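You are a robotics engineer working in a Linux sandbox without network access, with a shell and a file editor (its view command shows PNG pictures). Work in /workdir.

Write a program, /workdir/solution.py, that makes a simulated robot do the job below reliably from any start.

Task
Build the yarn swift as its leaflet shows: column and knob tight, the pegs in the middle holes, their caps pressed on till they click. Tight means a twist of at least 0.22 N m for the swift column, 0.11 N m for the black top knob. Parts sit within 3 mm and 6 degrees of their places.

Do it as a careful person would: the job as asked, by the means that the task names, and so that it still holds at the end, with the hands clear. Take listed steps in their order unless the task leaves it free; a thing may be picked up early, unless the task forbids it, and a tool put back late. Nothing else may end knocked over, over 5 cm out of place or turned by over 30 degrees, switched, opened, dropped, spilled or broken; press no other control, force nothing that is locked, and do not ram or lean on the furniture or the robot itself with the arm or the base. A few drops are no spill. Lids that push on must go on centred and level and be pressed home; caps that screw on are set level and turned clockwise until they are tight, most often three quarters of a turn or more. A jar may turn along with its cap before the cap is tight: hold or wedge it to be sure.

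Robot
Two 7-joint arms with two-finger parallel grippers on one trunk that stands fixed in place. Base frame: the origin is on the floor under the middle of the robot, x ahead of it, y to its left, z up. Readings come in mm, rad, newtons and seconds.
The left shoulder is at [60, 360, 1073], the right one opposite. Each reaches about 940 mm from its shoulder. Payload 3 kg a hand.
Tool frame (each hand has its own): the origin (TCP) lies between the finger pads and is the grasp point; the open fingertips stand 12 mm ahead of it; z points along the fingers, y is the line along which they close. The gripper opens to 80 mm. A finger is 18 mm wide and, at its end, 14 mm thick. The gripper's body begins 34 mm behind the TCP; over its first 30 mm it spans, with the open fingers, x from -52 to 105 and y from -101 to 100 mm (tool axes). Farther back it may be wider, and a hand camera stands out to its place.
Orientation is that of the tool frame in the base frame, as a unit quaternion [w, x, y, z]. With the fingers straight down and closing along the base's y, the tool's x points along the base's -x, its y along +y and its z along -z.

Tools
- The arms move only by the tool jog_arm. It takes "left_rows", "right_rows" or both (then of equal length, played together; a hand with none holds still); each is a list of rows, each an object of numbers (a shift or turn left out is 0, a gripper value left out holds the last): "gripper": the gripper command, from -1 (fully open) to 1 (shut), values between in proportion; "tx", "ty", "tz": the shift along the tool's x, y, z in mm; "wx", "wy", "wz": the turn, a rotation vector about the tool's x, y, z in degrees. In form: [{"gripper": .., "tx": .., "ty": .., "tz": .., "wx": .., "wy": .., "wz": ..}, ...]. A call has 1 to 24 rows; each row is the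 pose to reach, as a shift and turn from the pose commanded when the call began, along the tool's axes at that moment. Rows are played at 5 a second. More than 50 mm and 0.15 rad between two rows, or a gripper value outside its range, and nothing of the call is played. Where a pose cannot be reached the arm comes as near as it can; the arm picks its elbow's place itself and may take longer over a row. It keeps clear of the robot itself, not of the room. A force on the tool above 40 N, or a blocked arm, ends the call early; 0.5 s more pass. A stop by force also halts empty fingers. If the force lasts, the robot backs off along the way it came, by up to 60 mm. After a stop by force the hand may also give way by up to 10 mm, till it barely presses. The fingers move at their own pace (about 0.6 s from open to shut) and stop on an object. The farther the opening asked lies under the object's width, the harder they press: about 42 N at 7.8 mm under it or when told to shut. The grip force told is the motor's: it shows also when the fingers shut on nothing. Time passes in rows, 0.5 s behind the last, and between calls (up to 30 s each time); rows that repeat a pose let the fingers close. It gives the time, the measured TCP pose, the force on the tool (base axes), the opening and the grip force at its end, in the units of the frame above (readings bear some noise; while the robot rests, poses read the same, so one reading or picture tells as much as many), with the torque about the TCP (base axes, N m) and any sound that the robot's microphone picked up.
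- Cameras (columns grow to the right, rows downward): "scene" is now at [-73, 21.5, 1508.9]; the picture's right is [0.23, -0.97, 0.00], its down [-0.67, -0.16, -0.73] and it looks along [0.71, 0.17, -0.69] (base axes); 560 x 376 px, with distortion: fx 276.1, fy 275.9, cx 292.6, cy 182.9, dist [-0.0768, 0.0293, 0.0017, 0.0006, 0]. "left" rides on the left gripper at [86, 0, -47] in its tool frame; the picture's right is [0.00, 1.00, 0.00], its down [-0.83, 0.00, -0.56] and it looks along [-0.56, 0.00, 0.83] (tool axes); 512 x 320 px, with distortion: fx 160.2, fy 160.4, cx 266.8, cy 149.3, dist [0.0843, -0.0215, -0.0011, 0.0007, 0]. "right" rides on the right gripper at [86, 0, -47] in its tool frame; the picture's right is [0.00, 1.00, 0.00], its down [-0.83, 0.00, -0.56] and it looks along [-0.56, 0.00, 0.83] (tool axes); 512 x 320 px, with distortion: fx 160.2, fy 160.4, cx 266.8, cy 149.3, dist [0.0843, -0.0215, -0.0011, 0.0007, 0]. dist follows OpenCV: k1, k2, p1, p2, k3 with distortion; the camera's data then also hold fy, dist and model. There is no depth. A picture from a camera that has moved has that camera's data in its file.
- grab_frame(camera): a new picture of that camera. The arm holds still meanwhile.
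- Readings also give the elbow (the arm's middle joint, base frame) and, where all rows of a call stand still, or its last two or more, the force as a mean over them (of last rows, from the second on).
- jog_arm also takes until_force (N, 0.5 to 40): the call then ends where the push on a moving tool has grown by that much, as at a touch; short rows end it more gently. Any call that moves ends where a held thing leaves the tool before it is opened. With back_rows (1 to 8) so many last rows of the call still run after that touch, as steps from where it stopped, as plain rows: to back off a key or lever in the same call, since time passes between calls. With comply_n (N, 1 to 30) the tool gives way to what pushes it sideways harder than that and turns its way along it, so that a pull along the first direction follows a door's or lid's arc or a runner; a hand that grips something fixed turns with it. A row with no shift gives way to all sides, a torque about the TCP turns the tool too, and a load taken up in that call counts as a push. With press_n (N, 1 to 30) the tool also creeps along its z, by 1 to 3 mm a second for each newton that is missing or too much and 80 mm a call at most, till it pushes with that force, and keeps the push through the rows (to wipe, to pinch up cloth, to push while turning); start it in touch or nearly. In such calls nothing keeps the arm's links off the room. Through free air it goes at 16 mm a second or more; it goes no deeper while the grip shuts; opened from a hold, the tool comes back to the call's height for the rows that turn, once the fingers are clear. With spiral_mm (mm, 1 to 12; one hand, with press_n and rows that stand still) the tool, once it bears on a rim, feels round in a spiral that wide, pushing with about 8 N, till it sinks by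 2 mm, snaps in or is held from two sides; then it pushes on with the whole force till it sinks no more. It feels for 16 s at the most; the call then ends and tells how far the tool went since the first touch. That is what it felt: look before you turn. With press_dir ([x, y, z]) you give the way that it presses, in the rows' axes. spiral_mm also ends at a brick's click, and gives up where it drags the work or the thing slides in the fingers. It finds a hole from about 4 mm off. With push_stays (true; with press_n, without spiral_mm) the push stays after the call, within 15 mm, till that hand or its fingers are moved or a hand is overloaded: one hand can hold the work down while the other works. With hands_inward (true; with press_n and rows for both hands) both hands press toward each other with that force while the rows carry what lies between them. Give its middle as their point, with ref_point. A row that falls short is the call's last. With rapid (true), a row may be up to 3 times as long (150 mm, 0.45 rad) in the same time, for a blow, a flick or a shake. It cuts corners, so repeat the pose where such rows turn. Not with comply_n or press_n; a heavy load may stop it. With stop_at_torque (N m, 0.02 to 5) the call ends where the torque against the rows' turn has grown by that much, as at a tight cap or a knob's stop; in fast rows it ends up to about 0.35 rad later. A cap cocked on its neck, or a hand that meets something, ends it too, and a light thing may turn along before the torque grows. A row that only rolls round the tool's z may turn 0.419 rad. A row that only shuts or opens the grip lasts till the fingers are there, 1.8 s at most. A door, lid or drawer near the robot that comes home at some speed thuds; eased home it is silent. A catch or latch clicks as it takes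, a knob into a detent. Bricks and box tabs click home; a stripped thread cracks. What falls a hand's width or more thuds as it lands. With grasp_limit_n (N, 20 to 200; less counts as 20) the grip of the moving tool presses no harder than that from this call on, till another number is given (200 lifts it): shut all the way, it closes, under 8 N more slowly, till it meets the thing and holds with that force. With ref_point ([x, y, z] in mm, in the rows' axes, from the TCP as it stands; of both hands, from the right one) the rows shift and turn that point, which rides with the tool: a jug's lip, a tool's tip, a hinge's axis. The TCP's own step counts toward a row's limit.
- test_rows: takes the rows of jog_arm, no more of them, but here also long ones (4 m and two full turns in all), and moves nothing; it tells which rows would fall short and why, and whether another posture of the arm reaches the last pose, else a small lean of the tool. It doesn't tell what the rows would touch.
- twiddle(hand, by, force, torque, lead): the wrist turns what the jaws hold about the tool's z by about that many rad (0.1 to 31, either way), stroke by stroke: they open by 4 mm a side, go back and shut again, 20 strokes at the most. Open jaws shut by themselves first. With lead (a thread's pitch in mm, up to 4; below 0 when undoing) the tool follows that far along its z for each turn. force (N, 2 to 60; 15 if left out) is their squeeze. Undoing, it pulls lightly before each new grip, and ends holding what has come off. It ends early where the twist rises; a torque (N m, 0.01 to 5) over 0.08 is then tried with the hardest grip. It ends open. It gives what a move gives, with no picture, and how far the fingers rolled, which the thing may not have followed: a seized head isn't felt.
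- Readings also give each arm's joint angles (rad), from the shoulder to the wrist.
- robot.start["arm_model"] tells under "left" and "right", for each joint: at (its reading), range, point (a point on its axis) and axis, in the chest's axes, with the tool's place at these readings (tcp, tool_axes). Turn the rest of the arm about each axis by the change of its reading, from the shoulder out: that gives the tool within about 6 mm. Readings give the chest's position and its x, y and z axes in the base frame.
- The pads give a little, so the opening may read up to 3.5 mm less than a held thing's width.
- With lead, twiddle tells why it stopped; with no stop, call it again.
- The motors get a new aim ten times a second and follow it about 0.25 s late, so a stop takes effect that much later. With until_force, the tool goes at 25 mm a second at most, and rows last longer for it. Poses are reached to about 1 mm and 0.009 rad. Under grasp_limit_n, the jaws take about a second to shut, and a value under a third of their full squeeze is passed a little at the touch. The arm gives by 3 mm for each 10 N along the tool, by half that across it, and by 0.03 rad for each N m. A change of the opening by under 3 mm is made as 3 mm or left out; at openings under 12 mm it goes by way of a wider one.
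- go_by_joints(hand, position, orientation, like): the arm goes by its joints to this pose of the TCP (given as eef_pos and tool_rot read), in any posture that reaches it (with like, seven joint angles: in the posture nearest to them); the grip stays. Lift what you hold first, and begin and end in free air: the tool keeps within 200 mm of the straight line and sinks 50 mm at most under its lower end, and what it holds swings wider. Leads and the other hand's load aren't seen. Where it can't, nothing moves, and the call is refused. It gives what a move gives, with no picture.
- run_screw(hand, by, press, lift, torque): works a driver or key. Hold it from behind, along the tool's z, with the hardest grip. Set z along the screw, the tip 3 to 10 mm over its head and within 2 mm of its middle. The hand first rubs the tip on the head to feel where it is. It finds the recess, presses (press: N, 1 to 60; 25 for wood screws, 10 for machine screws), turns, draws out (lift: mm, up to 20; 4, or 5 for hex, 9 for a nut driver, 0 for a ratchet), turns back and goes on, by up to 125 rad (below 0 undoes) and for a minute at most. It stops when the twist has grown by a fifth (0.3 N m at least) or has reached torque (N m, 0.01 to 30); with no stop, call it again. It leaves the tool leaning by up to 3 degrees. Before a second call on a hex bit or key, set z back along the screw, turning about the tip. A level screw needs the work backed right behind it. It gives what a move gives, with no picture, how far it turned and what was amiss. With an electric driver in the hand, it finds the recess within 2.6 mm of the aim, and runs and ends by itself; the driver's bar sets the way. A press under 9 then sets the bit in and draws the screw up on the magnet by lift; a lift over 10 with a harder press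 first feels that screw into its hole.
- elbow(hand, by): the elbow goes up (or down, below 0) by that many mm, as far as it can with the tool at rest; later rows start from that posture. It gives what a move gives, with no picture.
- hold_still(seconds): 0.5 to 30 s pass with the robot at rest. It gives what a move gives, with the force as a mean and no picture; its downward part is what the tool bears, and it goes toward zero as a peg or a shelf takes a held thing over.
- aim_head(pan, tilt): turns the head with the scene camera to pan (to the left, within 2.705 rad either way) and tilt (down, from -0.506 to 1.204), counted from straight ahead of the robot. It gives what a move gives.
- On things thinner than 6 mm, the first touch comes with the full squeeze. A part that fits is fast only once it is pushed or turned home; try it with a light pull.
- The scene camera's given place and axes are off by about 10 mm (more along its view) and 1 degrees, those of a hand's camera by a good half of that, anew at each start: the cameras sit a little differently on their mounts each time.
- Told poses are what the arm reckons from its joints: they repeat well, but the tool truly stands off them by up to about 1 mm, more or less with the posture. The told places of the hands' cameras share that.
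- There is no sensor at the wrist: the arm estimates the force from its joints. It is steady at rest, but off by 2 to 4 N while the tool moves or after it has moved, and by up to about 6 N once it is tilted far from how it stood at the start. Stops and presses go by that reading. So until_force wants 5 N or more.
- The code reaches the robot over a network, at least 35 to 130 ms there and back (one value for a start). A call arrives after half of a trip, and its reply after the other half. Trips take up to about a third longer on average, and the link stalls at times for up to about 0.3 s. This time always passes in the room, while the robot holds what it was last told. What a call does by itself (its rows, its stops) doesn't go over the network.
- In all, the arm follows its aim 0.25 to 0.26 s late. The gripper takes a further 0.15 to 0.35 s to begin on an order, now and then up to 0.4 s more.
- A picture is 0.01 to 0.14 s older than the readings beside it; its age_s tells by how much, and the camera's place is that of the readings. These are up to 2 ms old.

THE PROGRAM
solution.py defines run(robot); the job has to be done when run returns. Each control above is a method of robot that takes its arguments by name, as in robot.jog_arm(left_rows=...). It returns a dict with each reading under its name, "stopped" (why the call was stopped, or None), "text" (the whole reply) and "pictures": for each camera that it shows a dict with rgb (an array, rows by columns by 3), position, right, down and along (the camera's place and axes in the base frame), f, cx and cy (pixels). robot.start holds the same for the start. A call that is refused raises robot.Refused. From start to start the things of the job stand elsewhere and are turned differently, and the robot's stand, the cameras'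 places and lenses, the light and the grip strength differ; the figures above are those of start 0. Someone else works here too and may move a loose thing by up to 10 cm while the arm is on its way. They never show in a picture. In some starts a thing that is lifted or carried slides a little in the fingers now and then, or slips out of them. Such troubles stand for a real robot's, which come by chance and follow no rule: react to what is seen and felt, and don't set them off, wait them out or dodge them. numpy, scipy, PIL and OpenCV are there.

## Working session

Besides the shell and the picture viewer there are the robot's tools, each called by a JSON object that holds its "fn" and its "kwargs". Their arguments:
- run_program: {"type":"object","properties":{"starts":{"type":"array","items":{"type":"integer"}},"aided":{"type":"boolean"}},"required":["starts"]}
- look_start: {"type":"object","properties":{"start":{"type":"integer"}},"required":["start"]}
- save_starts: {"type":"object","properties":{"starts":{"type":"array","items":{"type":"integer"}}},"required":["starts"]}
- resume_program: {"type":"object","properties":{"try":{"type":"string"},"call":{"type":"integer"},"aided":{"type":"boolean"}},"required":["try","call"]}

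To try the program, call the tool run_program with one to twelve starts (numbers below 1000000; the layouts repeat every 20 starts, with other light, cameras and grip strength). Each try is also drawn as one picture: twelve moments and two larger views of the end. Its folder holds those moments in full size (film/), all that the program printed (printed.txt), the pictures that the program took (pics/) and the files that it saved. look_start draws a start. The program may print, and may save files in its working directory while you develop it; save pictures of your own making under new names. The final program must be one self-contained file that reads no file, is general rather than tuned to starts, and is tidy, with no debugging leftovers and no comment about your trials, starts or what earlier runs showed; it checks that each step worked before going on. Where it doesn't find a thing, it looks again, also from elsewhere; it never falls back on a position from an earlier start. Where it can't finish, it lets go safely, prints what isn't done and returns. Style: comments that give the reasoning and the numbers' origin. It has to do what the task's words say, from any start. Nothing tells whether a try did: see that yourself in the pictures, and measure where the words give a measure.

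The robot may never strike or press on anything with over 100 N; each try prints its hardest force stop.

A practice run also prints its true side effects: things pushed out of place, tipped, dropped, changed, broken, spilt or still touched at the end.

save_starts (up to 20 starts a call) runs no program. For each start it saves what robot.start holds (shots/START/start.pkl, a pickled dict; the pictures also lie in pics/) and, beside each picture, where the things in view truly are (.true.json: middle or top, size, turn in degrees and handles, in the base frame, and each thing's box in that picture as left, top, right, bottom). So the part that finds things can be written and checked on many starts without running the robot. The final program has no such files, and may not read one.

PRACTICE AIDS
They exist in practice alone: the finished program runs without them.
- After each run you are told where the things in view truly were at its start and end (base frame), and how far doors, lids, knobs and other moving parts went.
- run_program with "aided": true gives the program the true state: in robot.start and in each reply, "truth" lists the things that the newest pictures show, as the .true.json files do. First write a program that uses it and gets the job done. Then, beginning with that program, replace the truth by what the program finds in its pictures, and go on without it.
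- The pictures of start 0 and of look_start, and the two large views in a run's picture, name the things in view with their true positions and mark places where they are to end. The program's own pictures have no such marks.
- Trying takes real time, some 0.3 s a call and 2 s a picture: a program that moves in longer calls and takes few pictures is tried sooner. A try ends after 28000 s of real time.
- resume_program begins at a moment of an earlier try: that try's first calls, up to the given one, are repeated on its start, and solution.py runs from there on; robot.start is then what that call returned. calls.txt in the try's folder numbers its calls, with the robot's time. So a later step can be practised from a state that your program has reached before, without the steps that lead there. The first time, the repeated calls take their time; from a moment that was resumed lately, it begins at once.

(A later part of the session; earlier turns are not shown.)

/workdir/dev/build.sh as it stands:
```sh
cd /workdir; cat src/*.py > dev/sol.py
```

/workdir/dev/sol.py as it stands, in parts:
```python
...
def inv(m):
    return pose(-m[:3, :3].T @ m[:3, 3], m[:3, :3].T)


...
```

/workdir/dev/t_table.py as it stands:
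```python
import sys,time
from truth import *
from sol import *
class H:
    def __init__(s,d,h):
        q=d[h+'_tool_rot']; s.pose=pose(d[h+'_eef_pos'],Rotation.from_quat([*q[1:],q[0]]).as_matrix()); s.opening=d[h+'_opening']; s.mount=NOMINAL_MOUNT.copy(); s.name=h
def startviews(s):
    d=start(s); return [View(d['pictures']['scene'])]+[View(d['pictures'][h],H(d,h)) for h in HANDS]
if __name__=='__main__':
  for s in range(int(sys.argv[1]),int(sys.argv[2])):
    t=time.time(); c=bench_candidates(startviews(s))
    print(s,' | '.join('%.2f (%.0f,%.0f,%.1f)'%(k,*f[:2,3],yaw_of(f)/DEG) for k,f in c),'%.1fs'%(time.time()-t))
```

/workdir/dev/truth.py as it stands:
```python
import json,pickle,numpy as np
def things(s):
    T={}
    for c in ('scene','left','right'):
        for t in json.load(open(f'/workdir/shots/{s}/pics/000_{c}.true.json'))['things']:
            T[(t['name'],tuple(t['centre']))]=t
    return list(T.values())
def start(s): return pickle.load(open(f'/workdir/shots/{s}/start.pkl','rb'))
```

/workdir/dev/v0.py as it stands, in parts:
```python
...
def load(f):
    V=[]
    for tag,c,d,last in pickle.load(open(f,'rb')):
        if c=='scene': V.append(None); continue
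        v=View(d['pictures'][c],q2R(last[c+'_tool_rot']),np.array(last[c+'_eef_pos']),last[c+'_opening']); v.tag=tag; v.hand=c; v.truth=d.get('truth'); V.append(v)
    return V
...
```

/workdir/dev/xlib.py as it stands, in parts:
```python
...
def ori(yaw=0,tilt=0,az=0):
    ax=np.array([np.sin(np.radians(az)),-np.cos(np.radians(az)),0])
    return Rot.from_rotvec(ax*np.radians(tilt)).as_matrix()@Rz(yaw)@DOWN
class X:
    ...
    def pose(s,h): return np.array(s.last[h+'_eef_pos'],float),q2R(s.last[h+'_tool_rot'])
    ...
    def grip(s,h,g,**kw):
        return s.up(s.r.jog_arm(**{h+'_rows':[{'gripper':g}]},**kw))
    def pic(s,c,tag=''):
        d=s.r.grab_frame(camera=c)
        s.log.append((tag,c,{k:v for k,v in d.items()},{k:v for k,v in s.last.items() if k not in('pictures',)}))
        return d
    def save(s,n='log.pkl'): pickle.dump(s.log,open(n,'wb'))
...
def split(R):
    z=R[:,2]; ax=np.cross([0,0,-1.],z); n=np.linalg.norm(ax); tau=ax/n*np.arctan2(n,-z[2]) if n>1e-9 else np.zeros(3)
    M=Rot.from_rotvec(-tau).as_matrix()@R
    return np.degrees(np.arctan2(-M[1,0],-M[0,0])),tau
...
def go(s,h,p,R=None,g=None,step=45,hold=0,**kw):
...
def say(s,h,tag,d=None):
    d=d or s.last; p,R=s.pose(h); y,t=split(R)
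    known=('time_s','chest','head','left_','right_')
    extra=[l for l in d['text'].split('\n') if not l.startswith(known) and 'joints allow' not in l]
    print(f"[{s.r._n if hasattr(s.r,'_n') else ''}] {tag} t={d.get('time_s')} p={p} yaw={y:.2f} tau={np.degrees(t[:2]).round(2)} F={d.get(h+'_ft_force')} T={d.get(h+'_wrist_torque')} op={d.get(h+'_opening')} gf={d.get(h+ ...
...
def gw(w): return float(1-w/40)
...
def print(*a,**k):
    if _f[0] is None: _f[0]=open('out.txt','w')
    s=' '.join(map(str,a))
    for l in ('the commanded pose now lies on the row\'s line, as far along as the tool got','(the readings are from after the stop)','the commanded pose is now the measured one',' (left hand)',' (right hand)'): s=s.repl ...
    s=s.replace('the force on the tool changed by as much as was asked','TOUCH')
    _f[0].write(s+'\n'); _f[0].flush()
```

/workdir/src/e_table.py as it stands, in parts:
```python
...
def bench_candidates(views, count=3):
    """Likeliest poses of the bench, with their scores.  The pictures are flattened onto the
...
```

```bash
cd /workdir && cat src/a_head.py src/c_view.py; cat dev/v0.py dev/cal0.py; ls runs shots/0 shots/0/pics
```

```text
"""Builds the yarn swift in the order of its leaflet.

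Lengths are in mm and angles in rad.  A pose is a 4x4 matrix in the robot's base frame.
"""
import itertools
import math

import cv2
import numpy as np
from scipy.spatial.transform import Rotation

HANDS = ("left", "right")
UP = np.array([0.0, 0.0, 1.0])
DEG = math.pi / 180

# The bench, measured in rectified pictures.  Its frame has the origin at the front right
# corner of the top, x toward the wall and y to the left.
TABLE_Z = 745.0
TABLE_DEPTH, TABLE_WIDTH = 500.0, 670.0
LEAFLET_X, LEAFLET_Y, LEAFLET_LEAN, LEAFLET_LENGTH = 371.0, (139.0, 561.0), 14 * DEG, 308.0


class Trouble(Exception):
    """A step did not work out; the message says what was seen or felt."""


# ---------------------------------------------------------------------------- geometry

def unit(v):
    return v / (np.linalg.norm(v, axis=-1, keepdims=True) + 1e-12)


def heading(angle):
    return np.array([math.cos(angle), math.sin(angle), 0.0])


def wrap(angle, period=2 * math.pi):
    return (angle + period / 2) % period - period / 2


def rot(vector):
    """Rotation matrix of a rotation vector."""
    return cv2.Rodrigues(np.asarray(vector, float))[0]


def rotvec(matrix):
    return Rotation.from_matrix(matrix[:3, :3]).as_rotvec()


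def pose(position=(0, 0, 0), rotation=None):
    m = np.eye(4)
    m[:3, 3] = position
    if rotation is not None:
        m[:3, :3] = rotation
    return m


def flat(x, y, yaw=0.0, z=TABLE_Z):
    """Pose of something that stands upright."""
    return pose((x, y, z), rot(UP * yaw))


def inv(m):
    return pose(-m[:3, :3].T @ m[:3, 3], m[:3, :3].T)


def apply(m, points):
    return np.asarray(points, float) @ m[:3, :3].T + m[:3, 3]


def shifted(m, shift):
    return pose(m[:3, 3] + shift, m[:3, :3])


def raised(m, height):
    return shifted(m, UP * height)


def yaw_of(m):
    return math.atan2(m[1, 0], m[0, 0])


def tilt_of(m):
    return math.acos(np.clip(m[2, 2], -1, 1))


def apart(a, b):
    """Level distance between two poses."""
    return float(np.linalg.norm(a[:2, 3] - b[:2, 3]))


# ---------------------------------------------------------------------------- pictures

# Nominal seat of a hand's camera in the tool frame (columns: right, down, along).
_S, _C = math.sin(34.2 * DEG), math.cos(34.2 * DEG)
NOMINAL_MOUNT = pose((85.9, 0, -47.5), np.array([[0, 1, 0], [-_C, 0, -_S], [-_S, 0, _C]]).T)


def segments_hit_box(start, ends, low, high):
    """Which segments from one start to many ends pass through an axis-aligned box."""
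    step = ends - start
    step = np.where(np.abs(step) < 1e-9, 1e-9, step)
    a, b = (np.asarray(low) - start) / step, (np.asarray(high) - start) / step
    enter, leave = np.minimum(a, b).max(-1), np.maximum(a, b).min(-1)
    return (enter < leave) & (enter < 1) & (leave > 0)


class View:
    """One picture and where it was taken from.  A hand's camera is placed by the tool's pose
    and the hand's calibrated mount, so a better mount corrects older pictures too."""

    def __init__(self, picture, hand=None):
        self.rgb = picture["rgb"].astype(np.float32)
        self.lens = (picture["f"], picture.get("fy", picture["f"]), picture["cx"], picture["cy"])
        self.dist = tuple(picture.get("dist", (0, 0, 0, 0, 0)))
        self.told = pose(picture["position"],
                         np.array([picture[k] for k in ("right", "down", "along")]).T)
        self.hand = hand
        if hand is not None:
            self.tool, self.opening = hand.pose.copy(), hand.opening
        self.white = None

    @property
    def camera(self):
        return self.told if self.hand is None else self.tool @ self.hand.mount

    def pixels(self, q):
        """Pixels of points given in the camera's frame, and which lie in the picture."""
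        fx, fy, cx, cy = self.lens
        k1, k2, p1, p2, k3 = self.dist
        depth = np.maximum(q[..., 2], 1.0)
        x, y = q[..., 0] / depth, q[..., 1] / depth
        r2 = x * x + y * y
        # The lens model folds back beyond about 60 degrees off the axis.
        inside = (q[..., 2] > 10) & (r2 < 2.9)
        r2 = np.minimum(r2, 4)
        bend = 1 + r2 * (k1 + r2 * (k2 + r2 * k3))
        u = (x * bend + 2 * p1 * x * y + p2 * (r2 + 2 * x * x)) * fx + cx
        v = (y * bend + p1 * (r2 + 2 * y * y) + 2 * p2 * x * y) * fy + cy
        rows, columns = self.rgb.shape[:2]
        inside &= (u > 2) & (v > 2) & (u < columns - 3) & (v < rows - 3)
        return np.stack([u, v], -1), inside

    def project(self, points):
        return self.pixels(apply(inv(self.camera), points))

    def sample(self, uv, image=None):
        uv = np.clip(uv, -9, 2000).astype(np.float32)
        return cv2.remap(self.rgb if image is None else image, uv[..., 0], uv[..., 1],
                         cv2.INTER_LINEAR, borderMode=cv2.BORDER_REPLICATE)

    def behind_hand(self, points):
        """Which points the camera's own fingers or palm hide."""
        hidden = np.zeros(points.shape[:-1], bool)
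        if self.hand is None:
            return hidden
        eye, ends, half = self.hand.mount[:3, 3], apply(inv(self.tool), points), self.opening / 2
        ends = ends * [1, 1, 1]
        for side in (1, -1):
            mirror = np.array([1, side, 1])
            for low, high in (((-10.5, half - 0.5, -9), (10.5, half + 17, 13.5)),
                              ((-12, half + 2, -22), (12, half + 25, -5)),
                              ((-13, half - 2, -40), (13, half + 29, -20))):
                hidden |= segments_hit_box(eye * mirror, ends * mirror, low, high)
        return hidden | segments_hit_box(eye, ends, (-35, -105, -100), (35, 105, -32))

    def rectify(self, points, image=None):
        """The picture resampled at a grid of points, and where that is valid."""
        uv, inside = self.project(points)
        return self.sample(uv, image), inside & ~self.behind_hand(points)


def plane_grid(frame, x_range, y_range, step, height=0.0):
    """Points on a level plane of a frame; rows follow its x and columns its y."""
    x, y = np.meshgrid(np.arange(*x_range, step), np.arange(*y_range, step), indexing="ij")
    return apply(frame, np.stack([x, y, np.full_like(x, height, float)], -1))
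import numpy as np, cv2, pickle
from scipy.spatial.transform import Rotation as Rot
from xlib import q2R
def rv(w): return Rot.from_rotvec(w).as_matrix()
def rz(a): c,s=np.cos(a),np.sin(a); return np.array([[c,-s,0],[s,c,0],[0,0,1.]])
a=np.radians(34.2)
MR=np.array([[0,1,0],[-np.cos(a),0,-np.sin(a)],[-np.sin(a),0,np.cos(a)]]).T
MP=np.array([85.9,0,-47.5])
class View:
    def __init__(s,pic,R,p,op=80):
        s.pic=pic; s.img=pic['rgb'].astype(np.float32); s.Rt=R; s.pt=p; s.op=op
        s.set(np.zeros(6))
    def set(s,m,d=np.zeros(3)):
        s.R=s.Rt@MR@rv(m[3:]); s.c=s.pt+s.Rt@(MP+m[:3])+d
    def proj(s,P):
        q=(P-s.c)@s.R; z=np.maximum(q[...,2],1e-3); x=q[...,0]/z; y=q[...,1]/z
        k1,k2,p1,p2,k3=s.pic['dist']; r2=x*x+y*y; ok=(q[...,2]>10)&(r2<2.9); r2=np.minimum(r2,4)
        f=1+r2*(k1+r2*(k2+r2*k3))
        u=(x*f+2*p1*x*y+p2*(r2+2*x*x))*s.pic['f']+s.pic['cx']; v=(y*f+p1*(r2+2*y*y)+2*p2*x*y)*s.pic['fy']+s.pic['cy']
        h,w=s.img.shape[:2]
        return np.stack([u,v],-1),ok&(u>2)&(v>2)&(u<w-3)&(v<h-3)
    def samp(s,uv): return cv2.remap(s.img,uv[...,0].astype(np.float32),uv[...,1].astype(np.float32),cv2.INTER_CUBIC,borderMode=cv2.BORDER_REPLICATE)
    def plane(s,o,ex,ey,rx,ry,res):
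        X,Y=np.meshgrid(np.arange(rx[0],rx[1],res),np.arange(ry[0],ry[1],res))
        uv,ok=s.proj(np.array(o)+X[...,None]*np.array(ex)+Y[...,None]*np.array(ey))
        return np.clip(s.samp(uv)*ok[...,None],0,255).astype(np.uint8)
def load(f):
    V=[]
    for tag,c,d,last in pickle.load(open(f,'rb')):
        if c=='scene': V.append(None); continue
        v=View(d['pictures'][c],q2R(last[c+'_tool_rot']),np.array(last[c+'_eef_pos']),last[c+'_opening']); v.tag=tag; v.hand=c; v.truth=d.get('truth'); V.append(v)
    return V
def bar_edges(L,W,H,gap):
    P=[];T=[];N1=[];N2=[]
    def add(a,b,n1,n2):
        a=np.array(a,float);b=np.array(b,float);n=max(2,int(np.linalg.norm(b-a)/5))
        for f in (np.arange(n)+.5)/n: P.append(a+f*(b-a));T.append((b-a)/np.linalg.norm(b-a));N1.append(n1);N2.append(n2)
    for s in(1,-1):
        for t in(1,-1):
            add((s*gap,t*W/2,H),(s*L/2,t*W/2,H),(0,t,0),(0,0,1))
            add((s*gap,t*W/2,0),(s*L/2,t*W/2,0),(0,t,0),(0,0,-1))
            add((s*L/2,t*W/2,0),(s*L/2,t*W/2,H),(0,t,0),(s,0,0))
        add((s*L/2,-W/2,H),(s*L/2,W/2,H),(s,0,0),(0,0,1))
        add((s*L/2,-W/2,0),(s*L/2,W/2,0),(s,0,0),(0,0,-1))
    return [np.array(x,float) for x in(P,T,N1,N2)]
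def finger_hidden(v,P):
    o=(v.c-v.pt)@v.Rt; Q=(P-v.pt)@v.Rt; d=Q-o; hid=np.zeros(len(P),bool); h=v.op/2
    for lo,hi in (((-12,h-4,-14),(12,h+18,15)),((-13,h,-40),(13,h+30,-10)),((-12,-h-18,-14),(12,-h+4,15)),((-13,-h-30,-40),(13,-h,-10)),((-35,-105,-100),(35,105,-31))):
        with np.errstate(all='ignore'):
            t0=(np.array(lo)-o)/d;t1=(np.array(hi)-o)/d
        a=np.minimum(t0,t1).max(1);b=np.maximum(t0,t1).min(1); hid|=(a<b)&(a<1)&(b>0)
    return hid
def measure(v,P,T,L):
    uv,ok=v.proj(P); t=v.proj(P+T*.5)[0]-uv; t/=np.linalg.norm(t,axis=1)[:,None]+1e-9; n=t[:,::-1]*[1,-1]
    s=np.arange(-L-1,L+1.01,.25)
    pr=sum(v.samp(uv[:,None]+s[None,:,None]*n[:,None]+k*t[:,None]) for k in(-1,0,1))/3
    g=np.linalg.norm(pr[:,4:]-pr[:,:-4],axis=2); s=s[2:-2]
    w=g*np.exp(-.5*(s/(L*.8))**2); w[:,0]=w[:,-1]=0; pk=(g>=np.roll(g,1,1))&(g>=np.roll(g,-1,1)); k=np.clip((w*pk).argmax(1),1,len(s)-2); i=np.arange(len(P))
    a,b,c=g[i,k-1],g[i,k],g[i,k+1]; off=s[k]+.25*np.clip(.5*(a-c)/(a-2*b+c-1e-6),-1,1)
    return uv+off[:,None]*n,n,ok&(b>12)&(k>1)
from v0 import *
from scipy.optimize import least_squares
V=load('../runs/004_start6/log.pkl')
import sys
def calib(V,parts,usecam=False):
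    if usecam:
        for v in V: v.pt=v.pic['position']-v.Rt@MP
    E=[bar_edges(*p[0]) for p in parts]
    x=np.r_[np.zeros(8),np.concatenate([[p[1],p[2],np.radians(p[3])] for p in parts]),np.zeros(3*len(V))]; x0=x.copy(); nb=8+3*len(parts)
    def world(x,k,P): q=x[8+3*k:11+3*k]; return P@rz(q[2]).T+[q[0],q[1],745+x[6]]
    for L in (8,5,3,2,2):
        obs=[]
        for j,v in enumerate(V):
            v.set(x[:6],x[nb+3*j:nb+3*j+3])
            for k,(P,T,N1,N2) in enumerate(E):
                R=rz(x[10+3*k]); Pw=world(x,k,P); d=v.c-Pw
                f1=((N1@R.T)*d).sum(1)>0; f2=((N2@R.T)*d).sum(1)>0
                m=(f1!=f2)&~finger_hidden(v,Pw)&v.proj(Pw)[1]
                if m.sum()<3: continue
                q,n,ok=measure(v,Pw[m],T[m]@R.T,L)
                sg=np.sign(((v.proj(Pw[m]+(N1+N2)[m]@R.T*.3)[0]-v.proj(Pw[m])[0])*n).sum(1))
                obs.append((j,k,P[m][ok],q[ok],(n*sg[:,None])[ok]))
        def res(x,raw=False):
            r=[]
            for j,k,P,q,n in obs:
                v=V[j]; v.set(x[:6],x[nb+3*j:nb+3*j+3]); r.append(((v.proj(world(x,k,P))[0]-q)*n).sum(1)+x[7])
            r=np.concatenate(r)
            if raw: return r
            c=L/5
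            return np.r_[np.sign(r)*c*np.sqrt(np.log1p((r/c)**2)),x[nb:]*(3 if L>2 else .7)]
        x=least_squares(res,x,x_scale=np.r_[1,1,1,.01,.01,.01,1,1,np.tile([1,1,.01],len(parts)),np.ones(3*len(V))],max_nfev=8).x
        r=res(x,True); print(L,len(r),np.median(abs(r)).round(3),x[:3].round(2),np.degrees(x[3:6]).round(2),x[6:8].round(2))
    print((x-x0)[8:nb].reshape(-1,3)*[1,1,57.3]); D=x[nb:].reshape(-1,3); print(D.std(0)); 
    for j,v in enumerate(V): v.set(x[:6],D[j])
    return x,D
if __name__=='__main__':
    parts=[((240,36,22,19),621,244,-112),((320,26,20,14),665,400,0),((320,26,20,14),648,452,-4),((240,36,22,19),651,46,2)]
    np.set_printoptions(precision=2,suppress=True)
    x,D=calib(V[:27],parts)
    for v,d in zip(V,D): print(v.tag,v.pt,d)
    xr,Dr=calib(V[27:],[parts[0],parts[3]])
    pickle.dump((V,x,xr),open('cal6.pkl','wb'))
runs:
002_start1
003_start0
004_start6
005_start6
006_start6
007_start6
008_start6
009_start6
010_start6
011_start6

shots/0:
pics
start.pkl

shots/0/pics:
000_left.json
000_left.png
000_left.true.json
000_right.json
000_right.png
000_right.true.json
000_scene.json
000_scene.png
000_scene.true.json
```

View /workdir/start0/pics/000_scene.png

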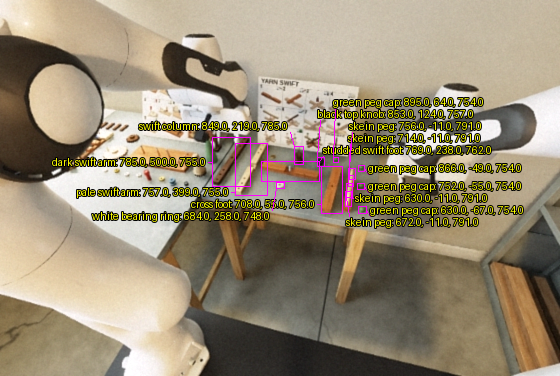

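```bash
cd /workdir && python -c "
import json
print(json.dumps(json.load(open('shots/0/pics/000_left.true.json')))[:2500])
import sys; sys.path.insert(0,'dev')
from truth import *
for t in things(6): print(t['name'],t['centre'],t['yaw'],t['size'])
"; ls runs/004_start6 runs/004_start6/pics | head -80; cat dev/mont.py
```

```text
{"time_s": 0.0, "things": [{"name": "studded swift foot", "centre": [769.0, 238.0, 762.0], "size": [240.0, 36.0, 34.0], "yaw": -93.0, "tilt": 0, "foot_top_z": [745.0, 779.0], "box": [161, 164, 255, 185]}, {"name": "cross foot", "centre": [708.0, 55.0, 756.0], "size": [240.0, 36.0, 22.0], "yaw": -3.0, "tilt": 0, "foot_top_z": [745.0, 767.0], "box": [91, 106, 155, 193]}, {"name": "white bearing ring", "centre": [684.0, 258.0, 748.0], "size": [32.0, 30.0, 6.0], "yaw": 171.0, "tilt": 0, "foot_top_z": [745.0, 751.0], "box": [207, 141, 221, 153]}, {"name": "brass washer", "centre": [853.0, 336.0, 747.0], "size": [24.0, 23.0, 4.0], "yaw": -160.0, "tilt": 0, "foot_top_z": [745.0, 749.0], "box": [244, 189, 252, 195]}, {"name": "pale swift arm", "centre": [757.0, 399.0, 755.0], "size": [320.0, 26.0, 20.0], "yaw": -1.0, "tilt": 0, "foot_top_z": [745.0, 765.0], "box": [263, 115, 277, 210]}, {"name": "dark swift arm", "centre": [785.0, 500.0, 755.0], "size": [320.0, 26.0, 20.0], "yaw": -2.0, "tilt": 0, "foot_top_z": [745.0, 765.0], "box": [291, 126, 323, 217]}, {"name": "skein peg", "centre": [630.0, -11.0, 791.0], "size": [14.0, 14.0, 80.0], "yaw": -90.0, "tilt": 0, "foot_top_z": [751.0, 831.0], "box": [39, 124, 82, 146]}, {"name": "skein peg", "centre": [672.0, -11.0, 791.0], "size": [14.0, 14.0, 80.0], "yaw": -90.0, "tilt": 0, "foot_top_z": [751.0, 831.0], "box": [56, 141, 94, 165]}, {"name": "skein peg", "centre": [714.0, -11.0, 791.0], "size": [14.0, 14.0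, 80.0], "yaw": -90.0, "tilt": 0, "foot_top_z": [751.0, 831.0], "box": [71, 157, 104, 180]}, {"name": "skein peg", "centre": [756.0, -11.0, 791.0], "size": [14.0, 14.0, 80.0], "yaw": -90.0, "tilt": 0, "foot_top_z": [751.0, 831.0], "box": [82, 170, 113, 194]}, {"name": "swift column", "centre": [849.0, 219.0, 785.0], "size": [34.0, 34.0, 80.0], "yaw": -177.0, "tilt": 0, "foot_top_z": [745.0, 825.0], "box": [200, 187, 216, 215]}, {"name": "black top knob", "centre": [853.0, 124.0, 757.0], "size": [32.0, 32.0, 25.0], "yaw": 175.0, "tilt": 0, "foot_top_z": [745.0, 770.0], "box": [169, 190, 182, 202]}, {"name": "green peg cap", "centre": [630.0, -67.0, 754.0], "size": [24.0, 24.0, 18.0], "yaw": -38.0, "tilt": 0, "foot_top_z": [745.0, 763.0], "box": [45, 119, 65, 131]}, {"name": "green peg cap", "centre": [752.0, -55.0, 754.0], "size": [24.0, 24.0, 18.0], "yaw": -97.0, "tilt": 0, "foot_top_z": [745.0, 763.0], "box": [89, 165, 101, 173]}, {"name": "green peg cap", "centre": [866.0, -49.0, 754.0], "size": [24.0, 24.0, 18.
studded swift foot [621.0, 244.0, 762.0] -112.0 [240.0, 36.0, 34.0]
cross foot [651.0, 46.0, 756.0] 2.0 [240.0, 36.0, 22.0]
white bearing ring [751.0, 173.0, 748.0] 9.0 [32.0, 30.0, 6.0]
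brass washer [523.0, 150.0, 747.0] -179.0 [24.0, 23.0, 4.0]
pale swift arm [665.0, 400.0, 755.0] 0.0 [320.0, 26.0, 20.0]
dark swift arm [648.0, 452.0, 755.0] -4.0 [320.0, 26.0, 20.0]
skein peg [532.0, -7.0, 791.0] -90.0 [14.0, 14.0, 80.0]
skein peg [574.0, -7.0, 791.0] -90.0 [14.0, 14.0, 80.0]
skein peg [616.0, -7.0, 791.0] -90.0 [14.0, 14.0, 80.0]
skein peg [658.0, -7.0, 791.0] -90.0 [14.0, 14.0, 80.0]
swift column [786.0, 314.0, 785.0] -133.0 [34.0, 34.0, 80.0]
black top knob [758.0, 235.0, 757.0] -28.0 [32.0, 32.0, 25.0]
green peg cap [517.0, 228.0, 754.0] -42.0 [24.0, 24.0, 18.0]
green peg cap [516.0, -65.0, 754.0] -82.0 [24.0, 24.0, 18.0]
green peg cap [769.0, -74.0, 754.0] 59.0 [24.0, 24.0, 18.0]
green peg cap [818.0, -96.0, 754.0] -134.0 [24.0, 24.0, 18.0]
runs/004_start6:
calls.txt
film
film.png
log.pkl
pics
printed.txt
solution.py

runs/004_start6/pics:
000_left.json
000_left.png
000_right.json
000_right.png
000_scene.json
000_scene.png
003_left.json
003_left.png
007_left.json
007_left.png
010_left.json
010_left.png
014_left.json
014_left.png
017_left.json
017_left.png
021_left.json
021_left.png
024_left.json
024_left.png
027_left.json
027_left.png
031_left.json
031_left.png
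035_left.json
035_left.png
039_left.json
039_left.png
042_left.json
042_left.png
047_left.json
047_left.png
050_left.json
050_left.png
055_left.json
055_left.png
058_left.json
058_left.png
063_left.json
063_left.png
066_left.json
066_left.png
070_left.json
070_left.png
073_left.json
073_left.png
077_left.json
077_left.png
080_left.json
080_left.png
084_left.json
084_left.png
087_left.json
087_left.png
091_left.json
091_left.png
094_left.json
094_left.png
098_left.json
098_left.png
103_right.json
103_right.png
106_right.json
106_right.png
110_right.json
110_right.png
113_right.json
113_right.png
117_right.json
117_right.png
import sys
from PIL import Image, ImageDraw
# mont.py out cols scale rot files...
out,cols,sc,rot=sys.argv[1],int(sys.argv[2]),float(sys.argv[3]),int(sys.argv[4])
ims=[]
for f in sys.argv[5:]:
    box=None
    if ':' in f: f,b=f.split(':'); box=tuple(map(int,b.split(',')))
    im=Image.open(f).convert('RGB')
    if box: im=im.crop(box)
    im=im.resize((int(im.width*sc),int(im.height*sc)),Image.BICUBIC)
    if rot: im=im.rotate(rot,expand=True)
    ImageDraw.Draw(im).text((2,2),f.split('/')[-1],fill=(255,255,0))
    ims.append(im)
w=max(i.width for i in ims);h=max(i.height for i in ims)
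W=Image.new('RGB',(w*cols,h*((len(ims)+cols-1)//cols)))
for k,i in enumerate(ims): W.paste(i,((k%cols)*w,(k//cols)*h))
W.save(out)
```

View /workdir/shots/6/pics/000_left.png

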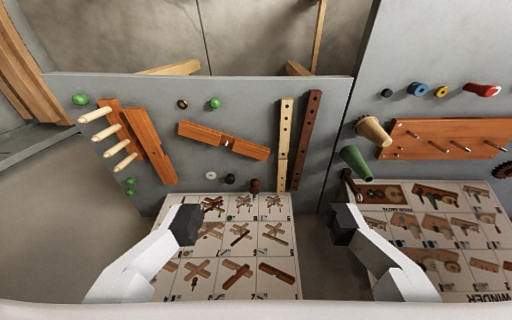

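```bash
cd /workdir && ls runs/011_start6/film runs/003_start0/pics | head -70; tail -5 runs/011_start6/calls.txt; cat solution.py | head -60; python - <<'E'
import pickle,json
d=pickle.load(open('shots/6/start.pkl','rb'))
print(d.keys()); print(json.dumps(d['arm_model'],default=str)[:3000])
E
```

```text
runs/003_start0/pics:
000_left.json
000_left.png
000_right.json
000_right.png
000_scene.json
000_scene.png
002_left.json
002_left.png
004_left.json
004_left.png
007_left.json
007_left.png
009_left.json
009_left.png
011_left.json
011_left.png
014_left.json
014_left.png
016_left.json
016_left.png
018_left.json
018_left.png
020_left.json
020_left.png
023_left.json
023_left.png
025_left.json
025_left.png
027_left.json
027_left.png
029_left.json
029_left.png
033_right.json
033_right.png
035_right.json
035_right.png
036_scene.json
036_scene.png

runs/011_start6/film:
00_180s.png
01_191s.png
02_214s.png
03_226s.png
04_238s.png
05_251s.png
06_278s.png
07_293s.png
08_309s.png
09_327s.png
10_364s.png
11_366s.png
236 362.9 s jog_arm
237 363.9 s jog_arm
238 364.9 s jog_arm
239 365.9 s jog_arm
240 366.0 s grab_frame
import sys,os,time
sys.path.insert(0,'/workdir/dev')
from xlib import *
from xlib import print
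Z=np.array([0,0,1.])
def run(robot):
    x=X(robot); h='left'; x.up(robot.hold_still(seconds=.5))
    S=np.array([622,241.5,0])
    def sweep(tag,press):
        T=[];F=[]
        for k in range(16):
            x.up(robot.jog_arm(left_rows=[{'wz':2.5},{'wz':5}],**({'press_n':press} if press else {}))); T.append(x.last['left_wrist_torque'][2]); F.append(x.last['left_ft_force'][2])
        print(tag,np.round(T,2).tolist(),'mean %.3f'%np.mean(T[4:]),'F %.1f'%np.mean(F)); x.say(h,tag); x.tru(h,'stud','column')
    def reset(w,z):
        x.grip(h,gw(w)); x.go(h,x.pose(h)[0]*[1,1,0]+832*Z); x.go(h,S+832*Z,ori(40)); x.go(h,S+z*Z,hold=1)
    reset(50,820); sweep('free',0)
    reset(50,816); x.up(robot.jog_arm(left_rows=[{}]*6,press_n=5)); x.grip(h,1); sweep('rim5',5)
    reset(50,816); x.up(robot.jog_arm(left_rows=[{}]*6,press_n=30)); x.grip(h,1); sweep('rim30',30)
    x.grip(h,gw(50)); reset(50,826); x.grip(h,gw(16)); x.go(h,S+821*Z); x.up(robot.jog_arm(left_rows=[{}]*6,press_n=30)); x.grip(h,1); sweep('spindle+top',30)
    reset(24,821); x.up(robot.jog_arm(left_rows=[{}]*6,press_n=30)); sweep('top24',30)
    reset(50,820); sweep('free',0)
    x.save()
dict_keys(['stopped', 'text', 'time_s', 'left_eef_pos', 'left_tool_rot', 'left_ft_force', 'left_wrist_torque', 'left_opening', 'left_grip_force', 'left_joint angles', 'left_elbow', 'right_eef_pos', 'right_tool_rot', 'right_ft_force', 'right_wrist_torque', 'right_opening', 'right_grip_force', 'right_joint angles', 'right_elbow', 'chest position', 'chest axes', 'head pan, tilt', 'pictures', 'arm_model'])
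{"left": {"at": [0.01361, -0.38327, 0.0089, 2.44748, 0.00367, 1.07774, 0.02077], "range": [[-2.86234, 2.86234], [-1.72788, 1.72788], [-2.86234, 2.86234], [0.10472, 3.03687], [-2.86234, 2.86234], [-0.57596, 3.12414], [-3.64774, 2.07694]], "point": [[60.0, 360.0, 0.0], [60.0, 360.0, 0.0], [-58.1, 361.6, 293.1], [18.4, 359.8, 323.9], [395.5, 352.0, 214.7], [395.5, 352.0, 214.7], [483.5, 350.2, 107.7]], "axis": [[0.0, 0.0, -1.0], [0.0135, 0.9999, 0.0], [0.3739, -0.0051, -0.9275], [0.0218, 0.9998, 0.0033], [-0.8805, 0.0176, 0.4736], [0.0201, 0.9998, 0.0001], [0.0003, -0.0002, 1.0]], "slides": [false, false, false, false, false, false, false], "tcp": [483.5, 350.3, 7.7], "tool_axes": [[-1.0, -0.0006, 0.0003], [-0.0006, 1.0, 0.0002], [-0.0003, 0.0002, -1.0]]}, "right": {"at": [0.34453, 0.06597, 0.08744, 1.98182, -0.00681, 1.0931, 0.43179], "range": [[-2.86234, 2.86234], [-1.72788, 1.72788], [-2.86234, 2.86234], [0.10472, 3.03687], [-2.86234, 2.86234], [-0.57596, 3.12414], [-3.64774, 2.07694]], "point": [[60.0, -360.0, 0.0], [60.0, -360.0, 0.0], [79.6, -353.0, 315.3], [154.4, -318.5, 309.9], [498.4, -159.3, 207.0], [498.4, -159.3, 207.0], [578.3, -122.2, 100.1]], "axis": [[0.0, 0.0, 1.0], [-0.3378, 0.9412, 0.0], [0.0621, 0.0223, 0.9978], [-0.4185, 0.9082, 0.0058], [0.8059, 0.3743, -0.4588], [-0.4213, 0.9069, -0.0002], [0.001, 0.0002, -1.0]], "slides": [false, false, false, false, false, false, false], "tcp": [578.4, -122.2, 0.1], "tool_axes": [[-1.0, -0.0031, -0.001], [-0.0031, 1.0, 0.0002], [0.001, 0.0002, -1.0]]}}
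```

View /workdir/runs/011_start6/film.png

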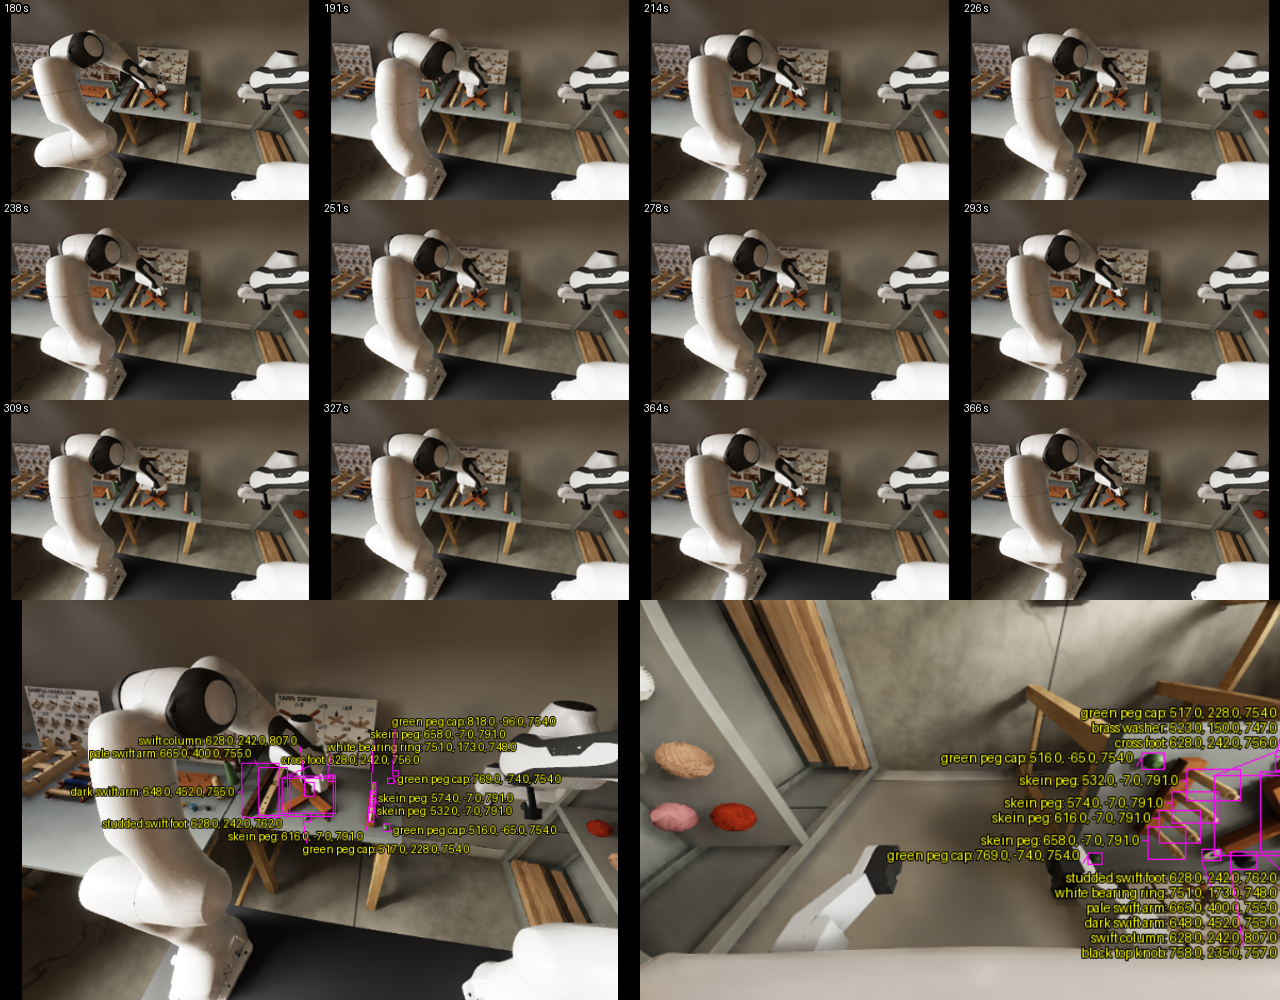

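```bash
cd /workdir/dev && cat > far.py <<'E'
from truth import *
for s in range(20):
    T={}
    for k in (s,s+20):
        for t in things(k): T[(t['name'],tuple(t['centre']))]=t
    out=[]
    for t in T.values():
        c=np.array(t['centre'][:2]); d=[np.linalg.norm(c-[60,y]) for y in (360,-360)]
        if min(d)>770: out.append((min(d),'%s(%d,%d) %s%d'%(t['name'].split()[-1] if 'foot' not in t['name'] and 'arm' not in t['name'] else t['name'],*c,'LR'[int(np.argmin(d))],min(d))))
    print(s,len(T),'; '.join(o for _,o in sorted(out)[::-1]))
E
python far.py
```

```text
0 16 cap(895,64) L885; cap(866,-49) R863; knob(853,124) L827; column(849,219) L801; washer(853,336) L793; peg(756,-11) R778
1 16 cap(899,-86) R882; column(843,-74) R833; knob(793,94) L779; cap(781,-65) R779
2 16 knob(909,-101) R887; column(867,70) L857; cap(856,-137) R826; cap(771,2) L796
3 16 column(911,-107) R887; knob(830,109) L809
4 16 
5 19 knob(895,-214) R847; cap(844,-40) R846
6 16 cap(818,-96) R802
7 16 knob(885,-29) R888; cap(784,50) L787
8 17 dark swift arm(930,266) L875; pale swift arm(867,212) L820; cap(754,-21) R772; cap(754,-22) R771
9 17 cap(929,-205) R882; cap(858,-229) R808; ring(825,112) L804; knob(812,-151) R780; washer(817,185) L776; column(747,-7) R772
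10 16 knob(879,-175) R839; cap(813,-192) R771
11 20 dark swift arm(911,268) L855; pale swift arm(846,211) L799; washer(765,-2) R790; ring(786,57) L786
12 16 cap(845,-85) R831; cap(846,-227) R797
13 18 cap(895,-225) R845; cap(842,-184) R801; column(794,-42) R799
14 16 cap(843,-108) R822; column(818,134) L790
15 16 column(830,-125) R805; knob(787,-32) R797; cap(835,-202) R790
16 20 cap(903,-197) R858; cap(903,-198) R858; knob(851,-158) R816; studded swift foot(782,66) L779; studded swift foot(782,67) L779
17 16 knob(908,-109) R884; cap(844,-131) R816; column(823,94) L808; cross foot(746,2) L773
18 16 column(929,-133) R898; cap(818,-173) R780; ring(818,212) L772
19 17 column(855,-49) R853; knob(788,-68) R784
```

```bash
cd /workdir/dev && cat lay.py; ls ../view | head -50
```

```text
import json,glob,pickle
for s in range(20):
    T={}
    for c in ('scene','left','right'):
        for t in json.load(open(f'shots/{s}/pics/000_{c}.true.json'))['things']:
            T[(t['name'],tuple(t['centre']))]=t
    d=pickle.load(open(f'shots/{s}/start.pkl','rb'))
    print('--',s,d['left_eef_pos'],d['right_eef_pos'],d['head pan, tilt'],d['chest position'])
    print('; '.join(f"{k[0].split()[0]}{k[0].split()[-1][:4]} {int(k[1][0])},{int(k[1][1])},{int(k[1][2])} y{int(t['yaw'])}" for k,t in T.items()))
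a.png
b.png
l0.png
l1.png
sc0.png
sc1.png
```

```bash
cd /workdir/dev && sh build.sh && cat > corners.py <<'E'
from t_table import *
import pickle
out={}
for s in range(20):
    c=bench_candidates(startviews(s)); k=1 if s in (5,8) else 0
    out[s]=c[k][1]
pickle.dump(out,open('corners.pkl','wb'))
E
python corners.py && cat > plan_all.py <<'E'
from truth import *
import cv2,pickle
C=pickle.load(open('corners.pkl','rb'))
sc=.42; W,Hh=int(900*sc),int(640*sc)
im=np.full((Hh*5,W*4,3),255,np.uint8)
col={'studded':(0,100,255),'cross':(0,160,255),'white':(200,200,200),'brass':(0,180,200),'pale':(150,220,230),'dark':(20,40,90),'skein':(100,170,200),'swift':(30,30,140),'black':(0,0,0),'green':(0,170,0)}
for s in range(20):
    F=C[s]; Fi=np.linalg.inv(F); ox,oy=(s%4)*W,(s//4)*Hh
    def px(p,world=True):
        q=(Fi@[p[0],p[1],745,1])[:2] if world else p
        return (int(ox+(780-q[1])*sc),int(oy+(530-q[0])*sc))
    cv2.rectangle(im,px((0,0),0),px((500,670),0),(120,120,120),1); cv2.line(im,px((371,139),0),px((371,561),0),(255,0,0),2)
    for y,c in((360,(0,0,255)),(-360,(255,0,255))):
        for a in np.arange(-1.5,1.5,.01):
            p=px((60+780*np.cos(a),y+780*np.sin(a)))
            if ox<=p[0]<ox+W and oy<=p[1]<oy+Hh: cv2.circle(im,p,0,c,1)
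    for t in things(s)+things(s+20):
        a=np.radians(t['yaw']); e=np.array([np.cos(a),np.sin(a)]); f=np.array([-e[1],e[0]]); c=np.array(t['centre'][:2]); L,w=t['size'][:2]
        k=col[t['name'].split()[0]]
        if L>100: cv2.fillPoly(im,[np.array([px(c+e*L/2*i+f*w/2*j) for i,j in((1,1),(1,-1),(-1,-1),(-1,1))])],k)
        else: cv2.circle(im,px(c),int(L/2*sc+.5),k,-1)
    cv2.putText(im,str(s),(ox+4,oy+18),0,.6,(0,0,0),2)
cv2.imwrite('../view/a.png',im)
E
python plan_all.py
```

```text
(no output)
```

View /workdir/view/a.png

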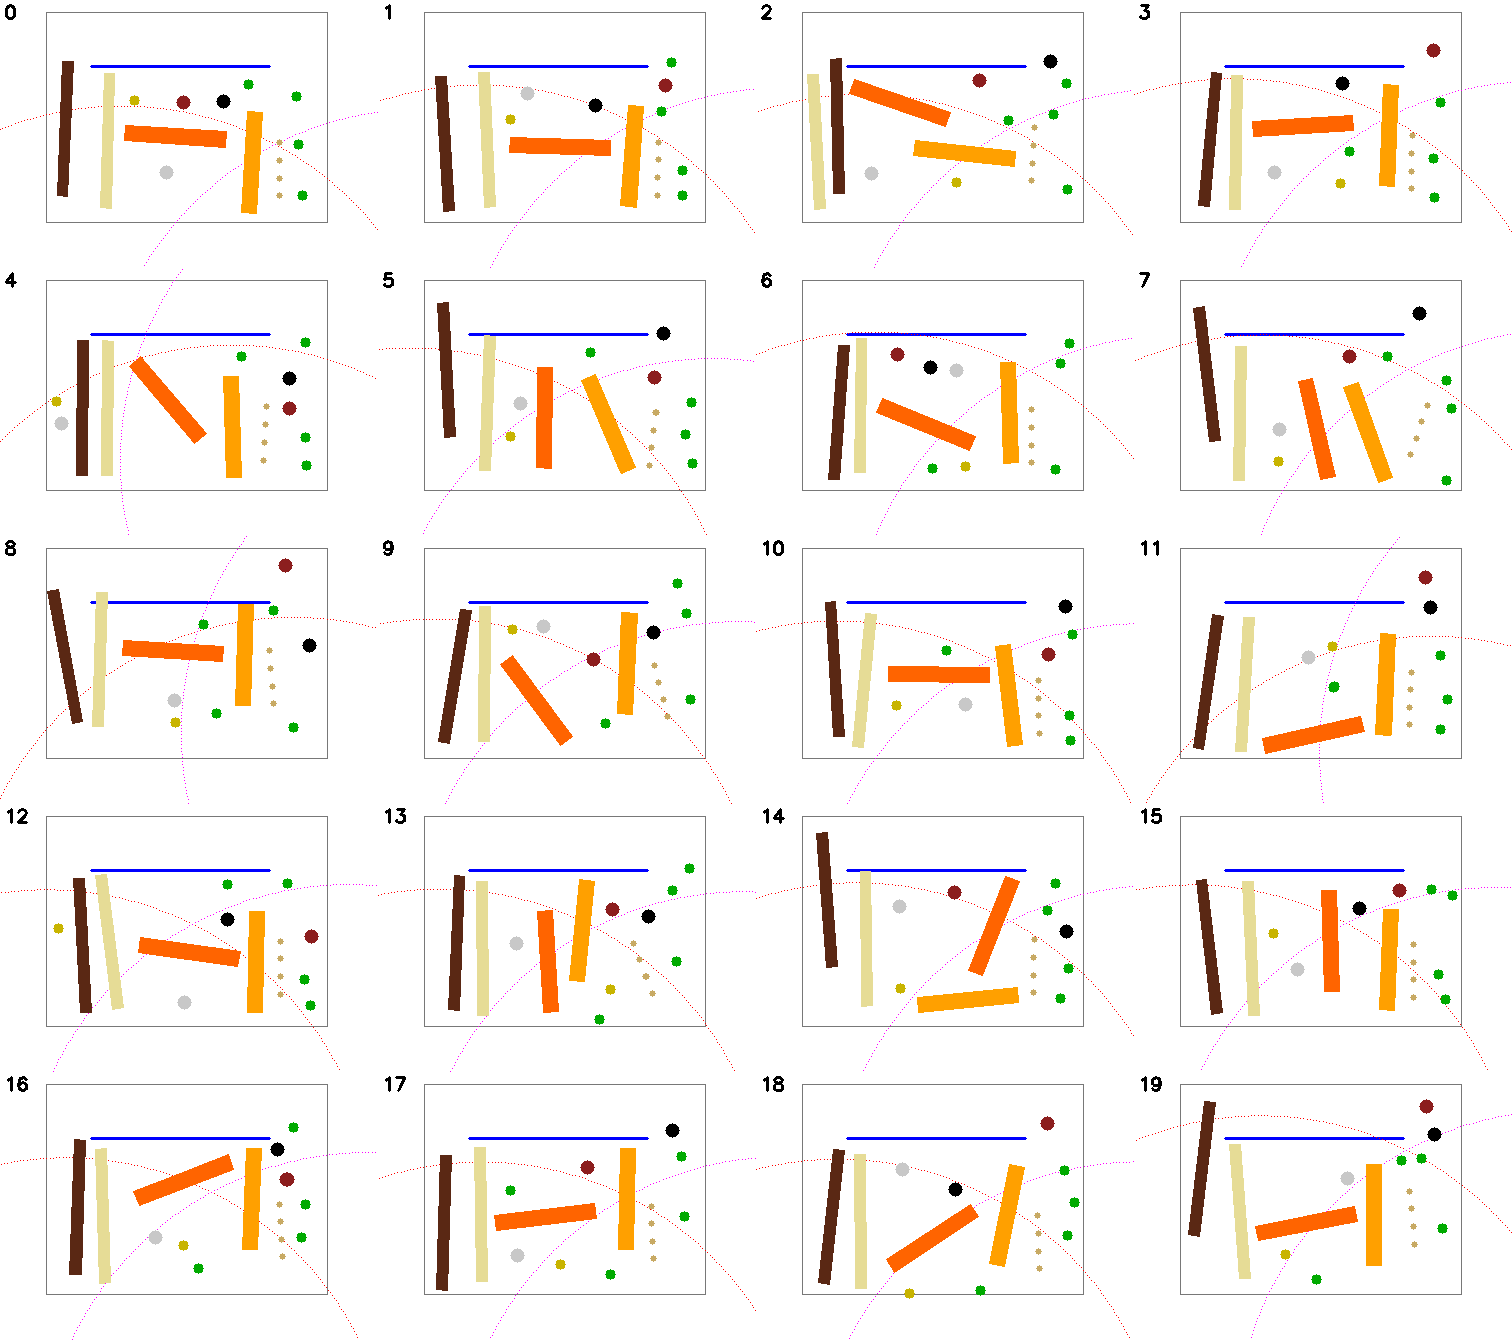

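```bash
cd /workdir && cat > solution.py <<'E'
import sys,os,time
sys.path.insert(0,'/workdir/dev')
from xlib import *
from xlib import print
Z=np.array([0,0,1.])
def run(robot):
    x=X(robot); h='left'; x.up(robot.hold_still(seconds=.5))
    def find(n,near=None):
        T=[t for t in x.pic(h,n)['truth'] if n in t['name']]
        if near is not None: T.sort(key=lambda t:np.linalg.norm(np.array(t['centre'][:2])-near[:2]))
        if T: print('   T',T[0]['name'],T[0]['centre'],T[0]['yaw'],T[0]['tilt'],T[0]['foot_top_z']); return T[0]
    def up(z=930): x.go(h,x.pose(h)[0]*[1,1,0]+z*Z)
    def pick(p,yaw,w,z=930):
        up(z); x.go(h,[p[0],p[1],z],ori(yaw),g=gw(w+14)); x.go(h,np.array(p)+25*Z); x.pic(h,'pre'); x.go(h,p,step=12,hold=1); x.grip(h,1); x.say(h,'grip'); up(z)
    def rows(P,**kw):
        p0,R0=x.pose(h)
        return x.up(robot.jog_arm(left_rows=[dict(zip(('tx','ty','tz'),map(float,R0.T@q))) for q in P],**kw))
    def insert(c,yaw,depth,tag,pre=2.5):
        c=np.array(c,float); x.go(h,[c[0],c[1],x.pose(h)[0][2]],ori(yaw)); x.go(h,c+14*Z,hold=1); x.pic(h,'hover'); x.go(h,c+2*Z,step=6,hold=1); x.say(h,tag+' above')
        z0=x.pose(h)[0][2]; rows([-Z*k*(2+pre)/3 for k in(1,2,3,3)]); x.say(h,tag+' touch'); 
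        for r in (1.0,1.7,2.5):
            if x.pose(h)[0][2]<z0-2-pre+0.9: break
            a=np.arange(1,11)*2*np.pi/8
            rows([r*np.array([np.cos(t),np.sin(t),0]) for t in a]+[0*Z,0*Z]); x.say(h,tag+' circle %.1f'%r)
        n=int(np.ceil((depth-pre)/2.5))
        rows([-Z*k*(depth-pre)/n for k in list(range(1,n+1))+[n]],until_force=12); x.say(h,tag+' down')
    def base(): return np.array(find('column')['centre'][:2],float)
    def rel(w): x.grip(h,gw(w+10)); x.go(h,x.pose(h)[0]+30*Z)
    up(); S=base()
    pick([751,173,757.7],-10,32); insert([*S,838+12.7],-10,28,'ring'); rel(32); find('ring'); S=base()
    pick([665,400,757.7],0,26); insert([*S,838+12.7],-40,23,'pale'); rel(26); find('pale'); S=base(); y=find('pale')['yaw']
    pick([648,452,768],-4,26); insert([*S,838+13],(y+90+90)%180-90,4,'dark'); rows([-Z*k*1.5 for k in range(1,8)],until_force=8); x.say(h,'dark more'); rel(26); find('dark'); find('pale'); S=base()
    x.save()
E
```

```text
(no output)
```

{"fn": "resume_program", "kwargs": {"try": "011_start6", "call": 240, "aided": true}}

```text
start 6: the program ran to its end; ended at 427 s after 57 calls; force stops 1, the hardest at 40 N; side effects: none; picture: runs/013_start6/film.png
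truly, at the start (base frame, mm): studded swift foot middle [621.0, 244.0, 762.0], turned -112.0 degrees; cross foot middle [651.0, 46.0, 756.0], turned 2.0 degrees; white bearing ring middle [751.0, 173.0, 748.0], turned 9.0 degrees; brass washer middle [523.0, 150.0, 747.0], turned -179.0 degrees; pale swift arm middle [665.0, 400.0, 755.0], turned 0.0 degrees; dark swift arm middle [648.0, 452.0, 755.0], turned -4.0 degrees; skein peg middle [532.0, -7.0, 791.0], turned -90.0 degrees; skein peg middle [574.0, -7.0, 791.0], turned -90.0 degrees; skein peg middle [616.0, -7.0, 791.0], turned -90.0 degrees; skein peg middle [658.0, -7.0, 791.0], turned -90.0 degrees; swift column middle [786.0, 314.0, 785.0], turned -133.0 degrees; black top knob middle [758.0, 235.0, 757.0], turned -28.0 degrees; green peg cap middle [517.0, 228.0, 754.0], turned -42.0 degrees; green peg cap middle [516.0, -65.0, 754.0], turned -82.0 degrees; green peg cap middle [769.0, -74.0, 754.0], turned 59.0 degrees; green peg cap middle [818.0, -96.0, 754.0], turned -134.0 degrees
truly, at the end (base frame, mm): studded swift foot middle [628.0, 242.0, 762.0], turned -130.0 degrees; cross foot middle [627.0, 242.0, 756.0], turned -40.0 degrees; brass washer middle [523.0, 150.0, 747.0], turned -179.0 degrees; pale swift arm middle [628.0, 242.0, 823.0], turned -40.0 degrees; dark swift arm middle [628.0, 241.0, 823.0], turned 50.0 degrees; skein peg middle [532.0, -7.0, 791.0], turned -90.0 degrees; skein peg middle [574.0, -7.0, 791.0], turned -90.0 degrees; skein peg middle [616.0, -7.0, 791.0], turned -90.0 degrees; skein peg middle [658.0, -7.0, 791.0], turned -90.0 degrees; swift column middle [628.0, 242.0, 807.0], turned -171.0 degrees; black top knob middle [758.0, 235.0, 757.0],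 turned -28.0 degrees; green peg cap middle [517.0, 228.0, 754.0], turned -42.0 degrees; green peg cap middle [516.0, -65.0, 754.0], turned -82.0 degrees; green peg cap middle [769.0, -74.0, 754.0], turned 59.0 degrees; green peg cap middle [818.0, -96.0, 754.0], turned -134.0 degrees; yarn swift leaflet middle [894.0, 225.0, 892.0], turned -90.0 degrees
```

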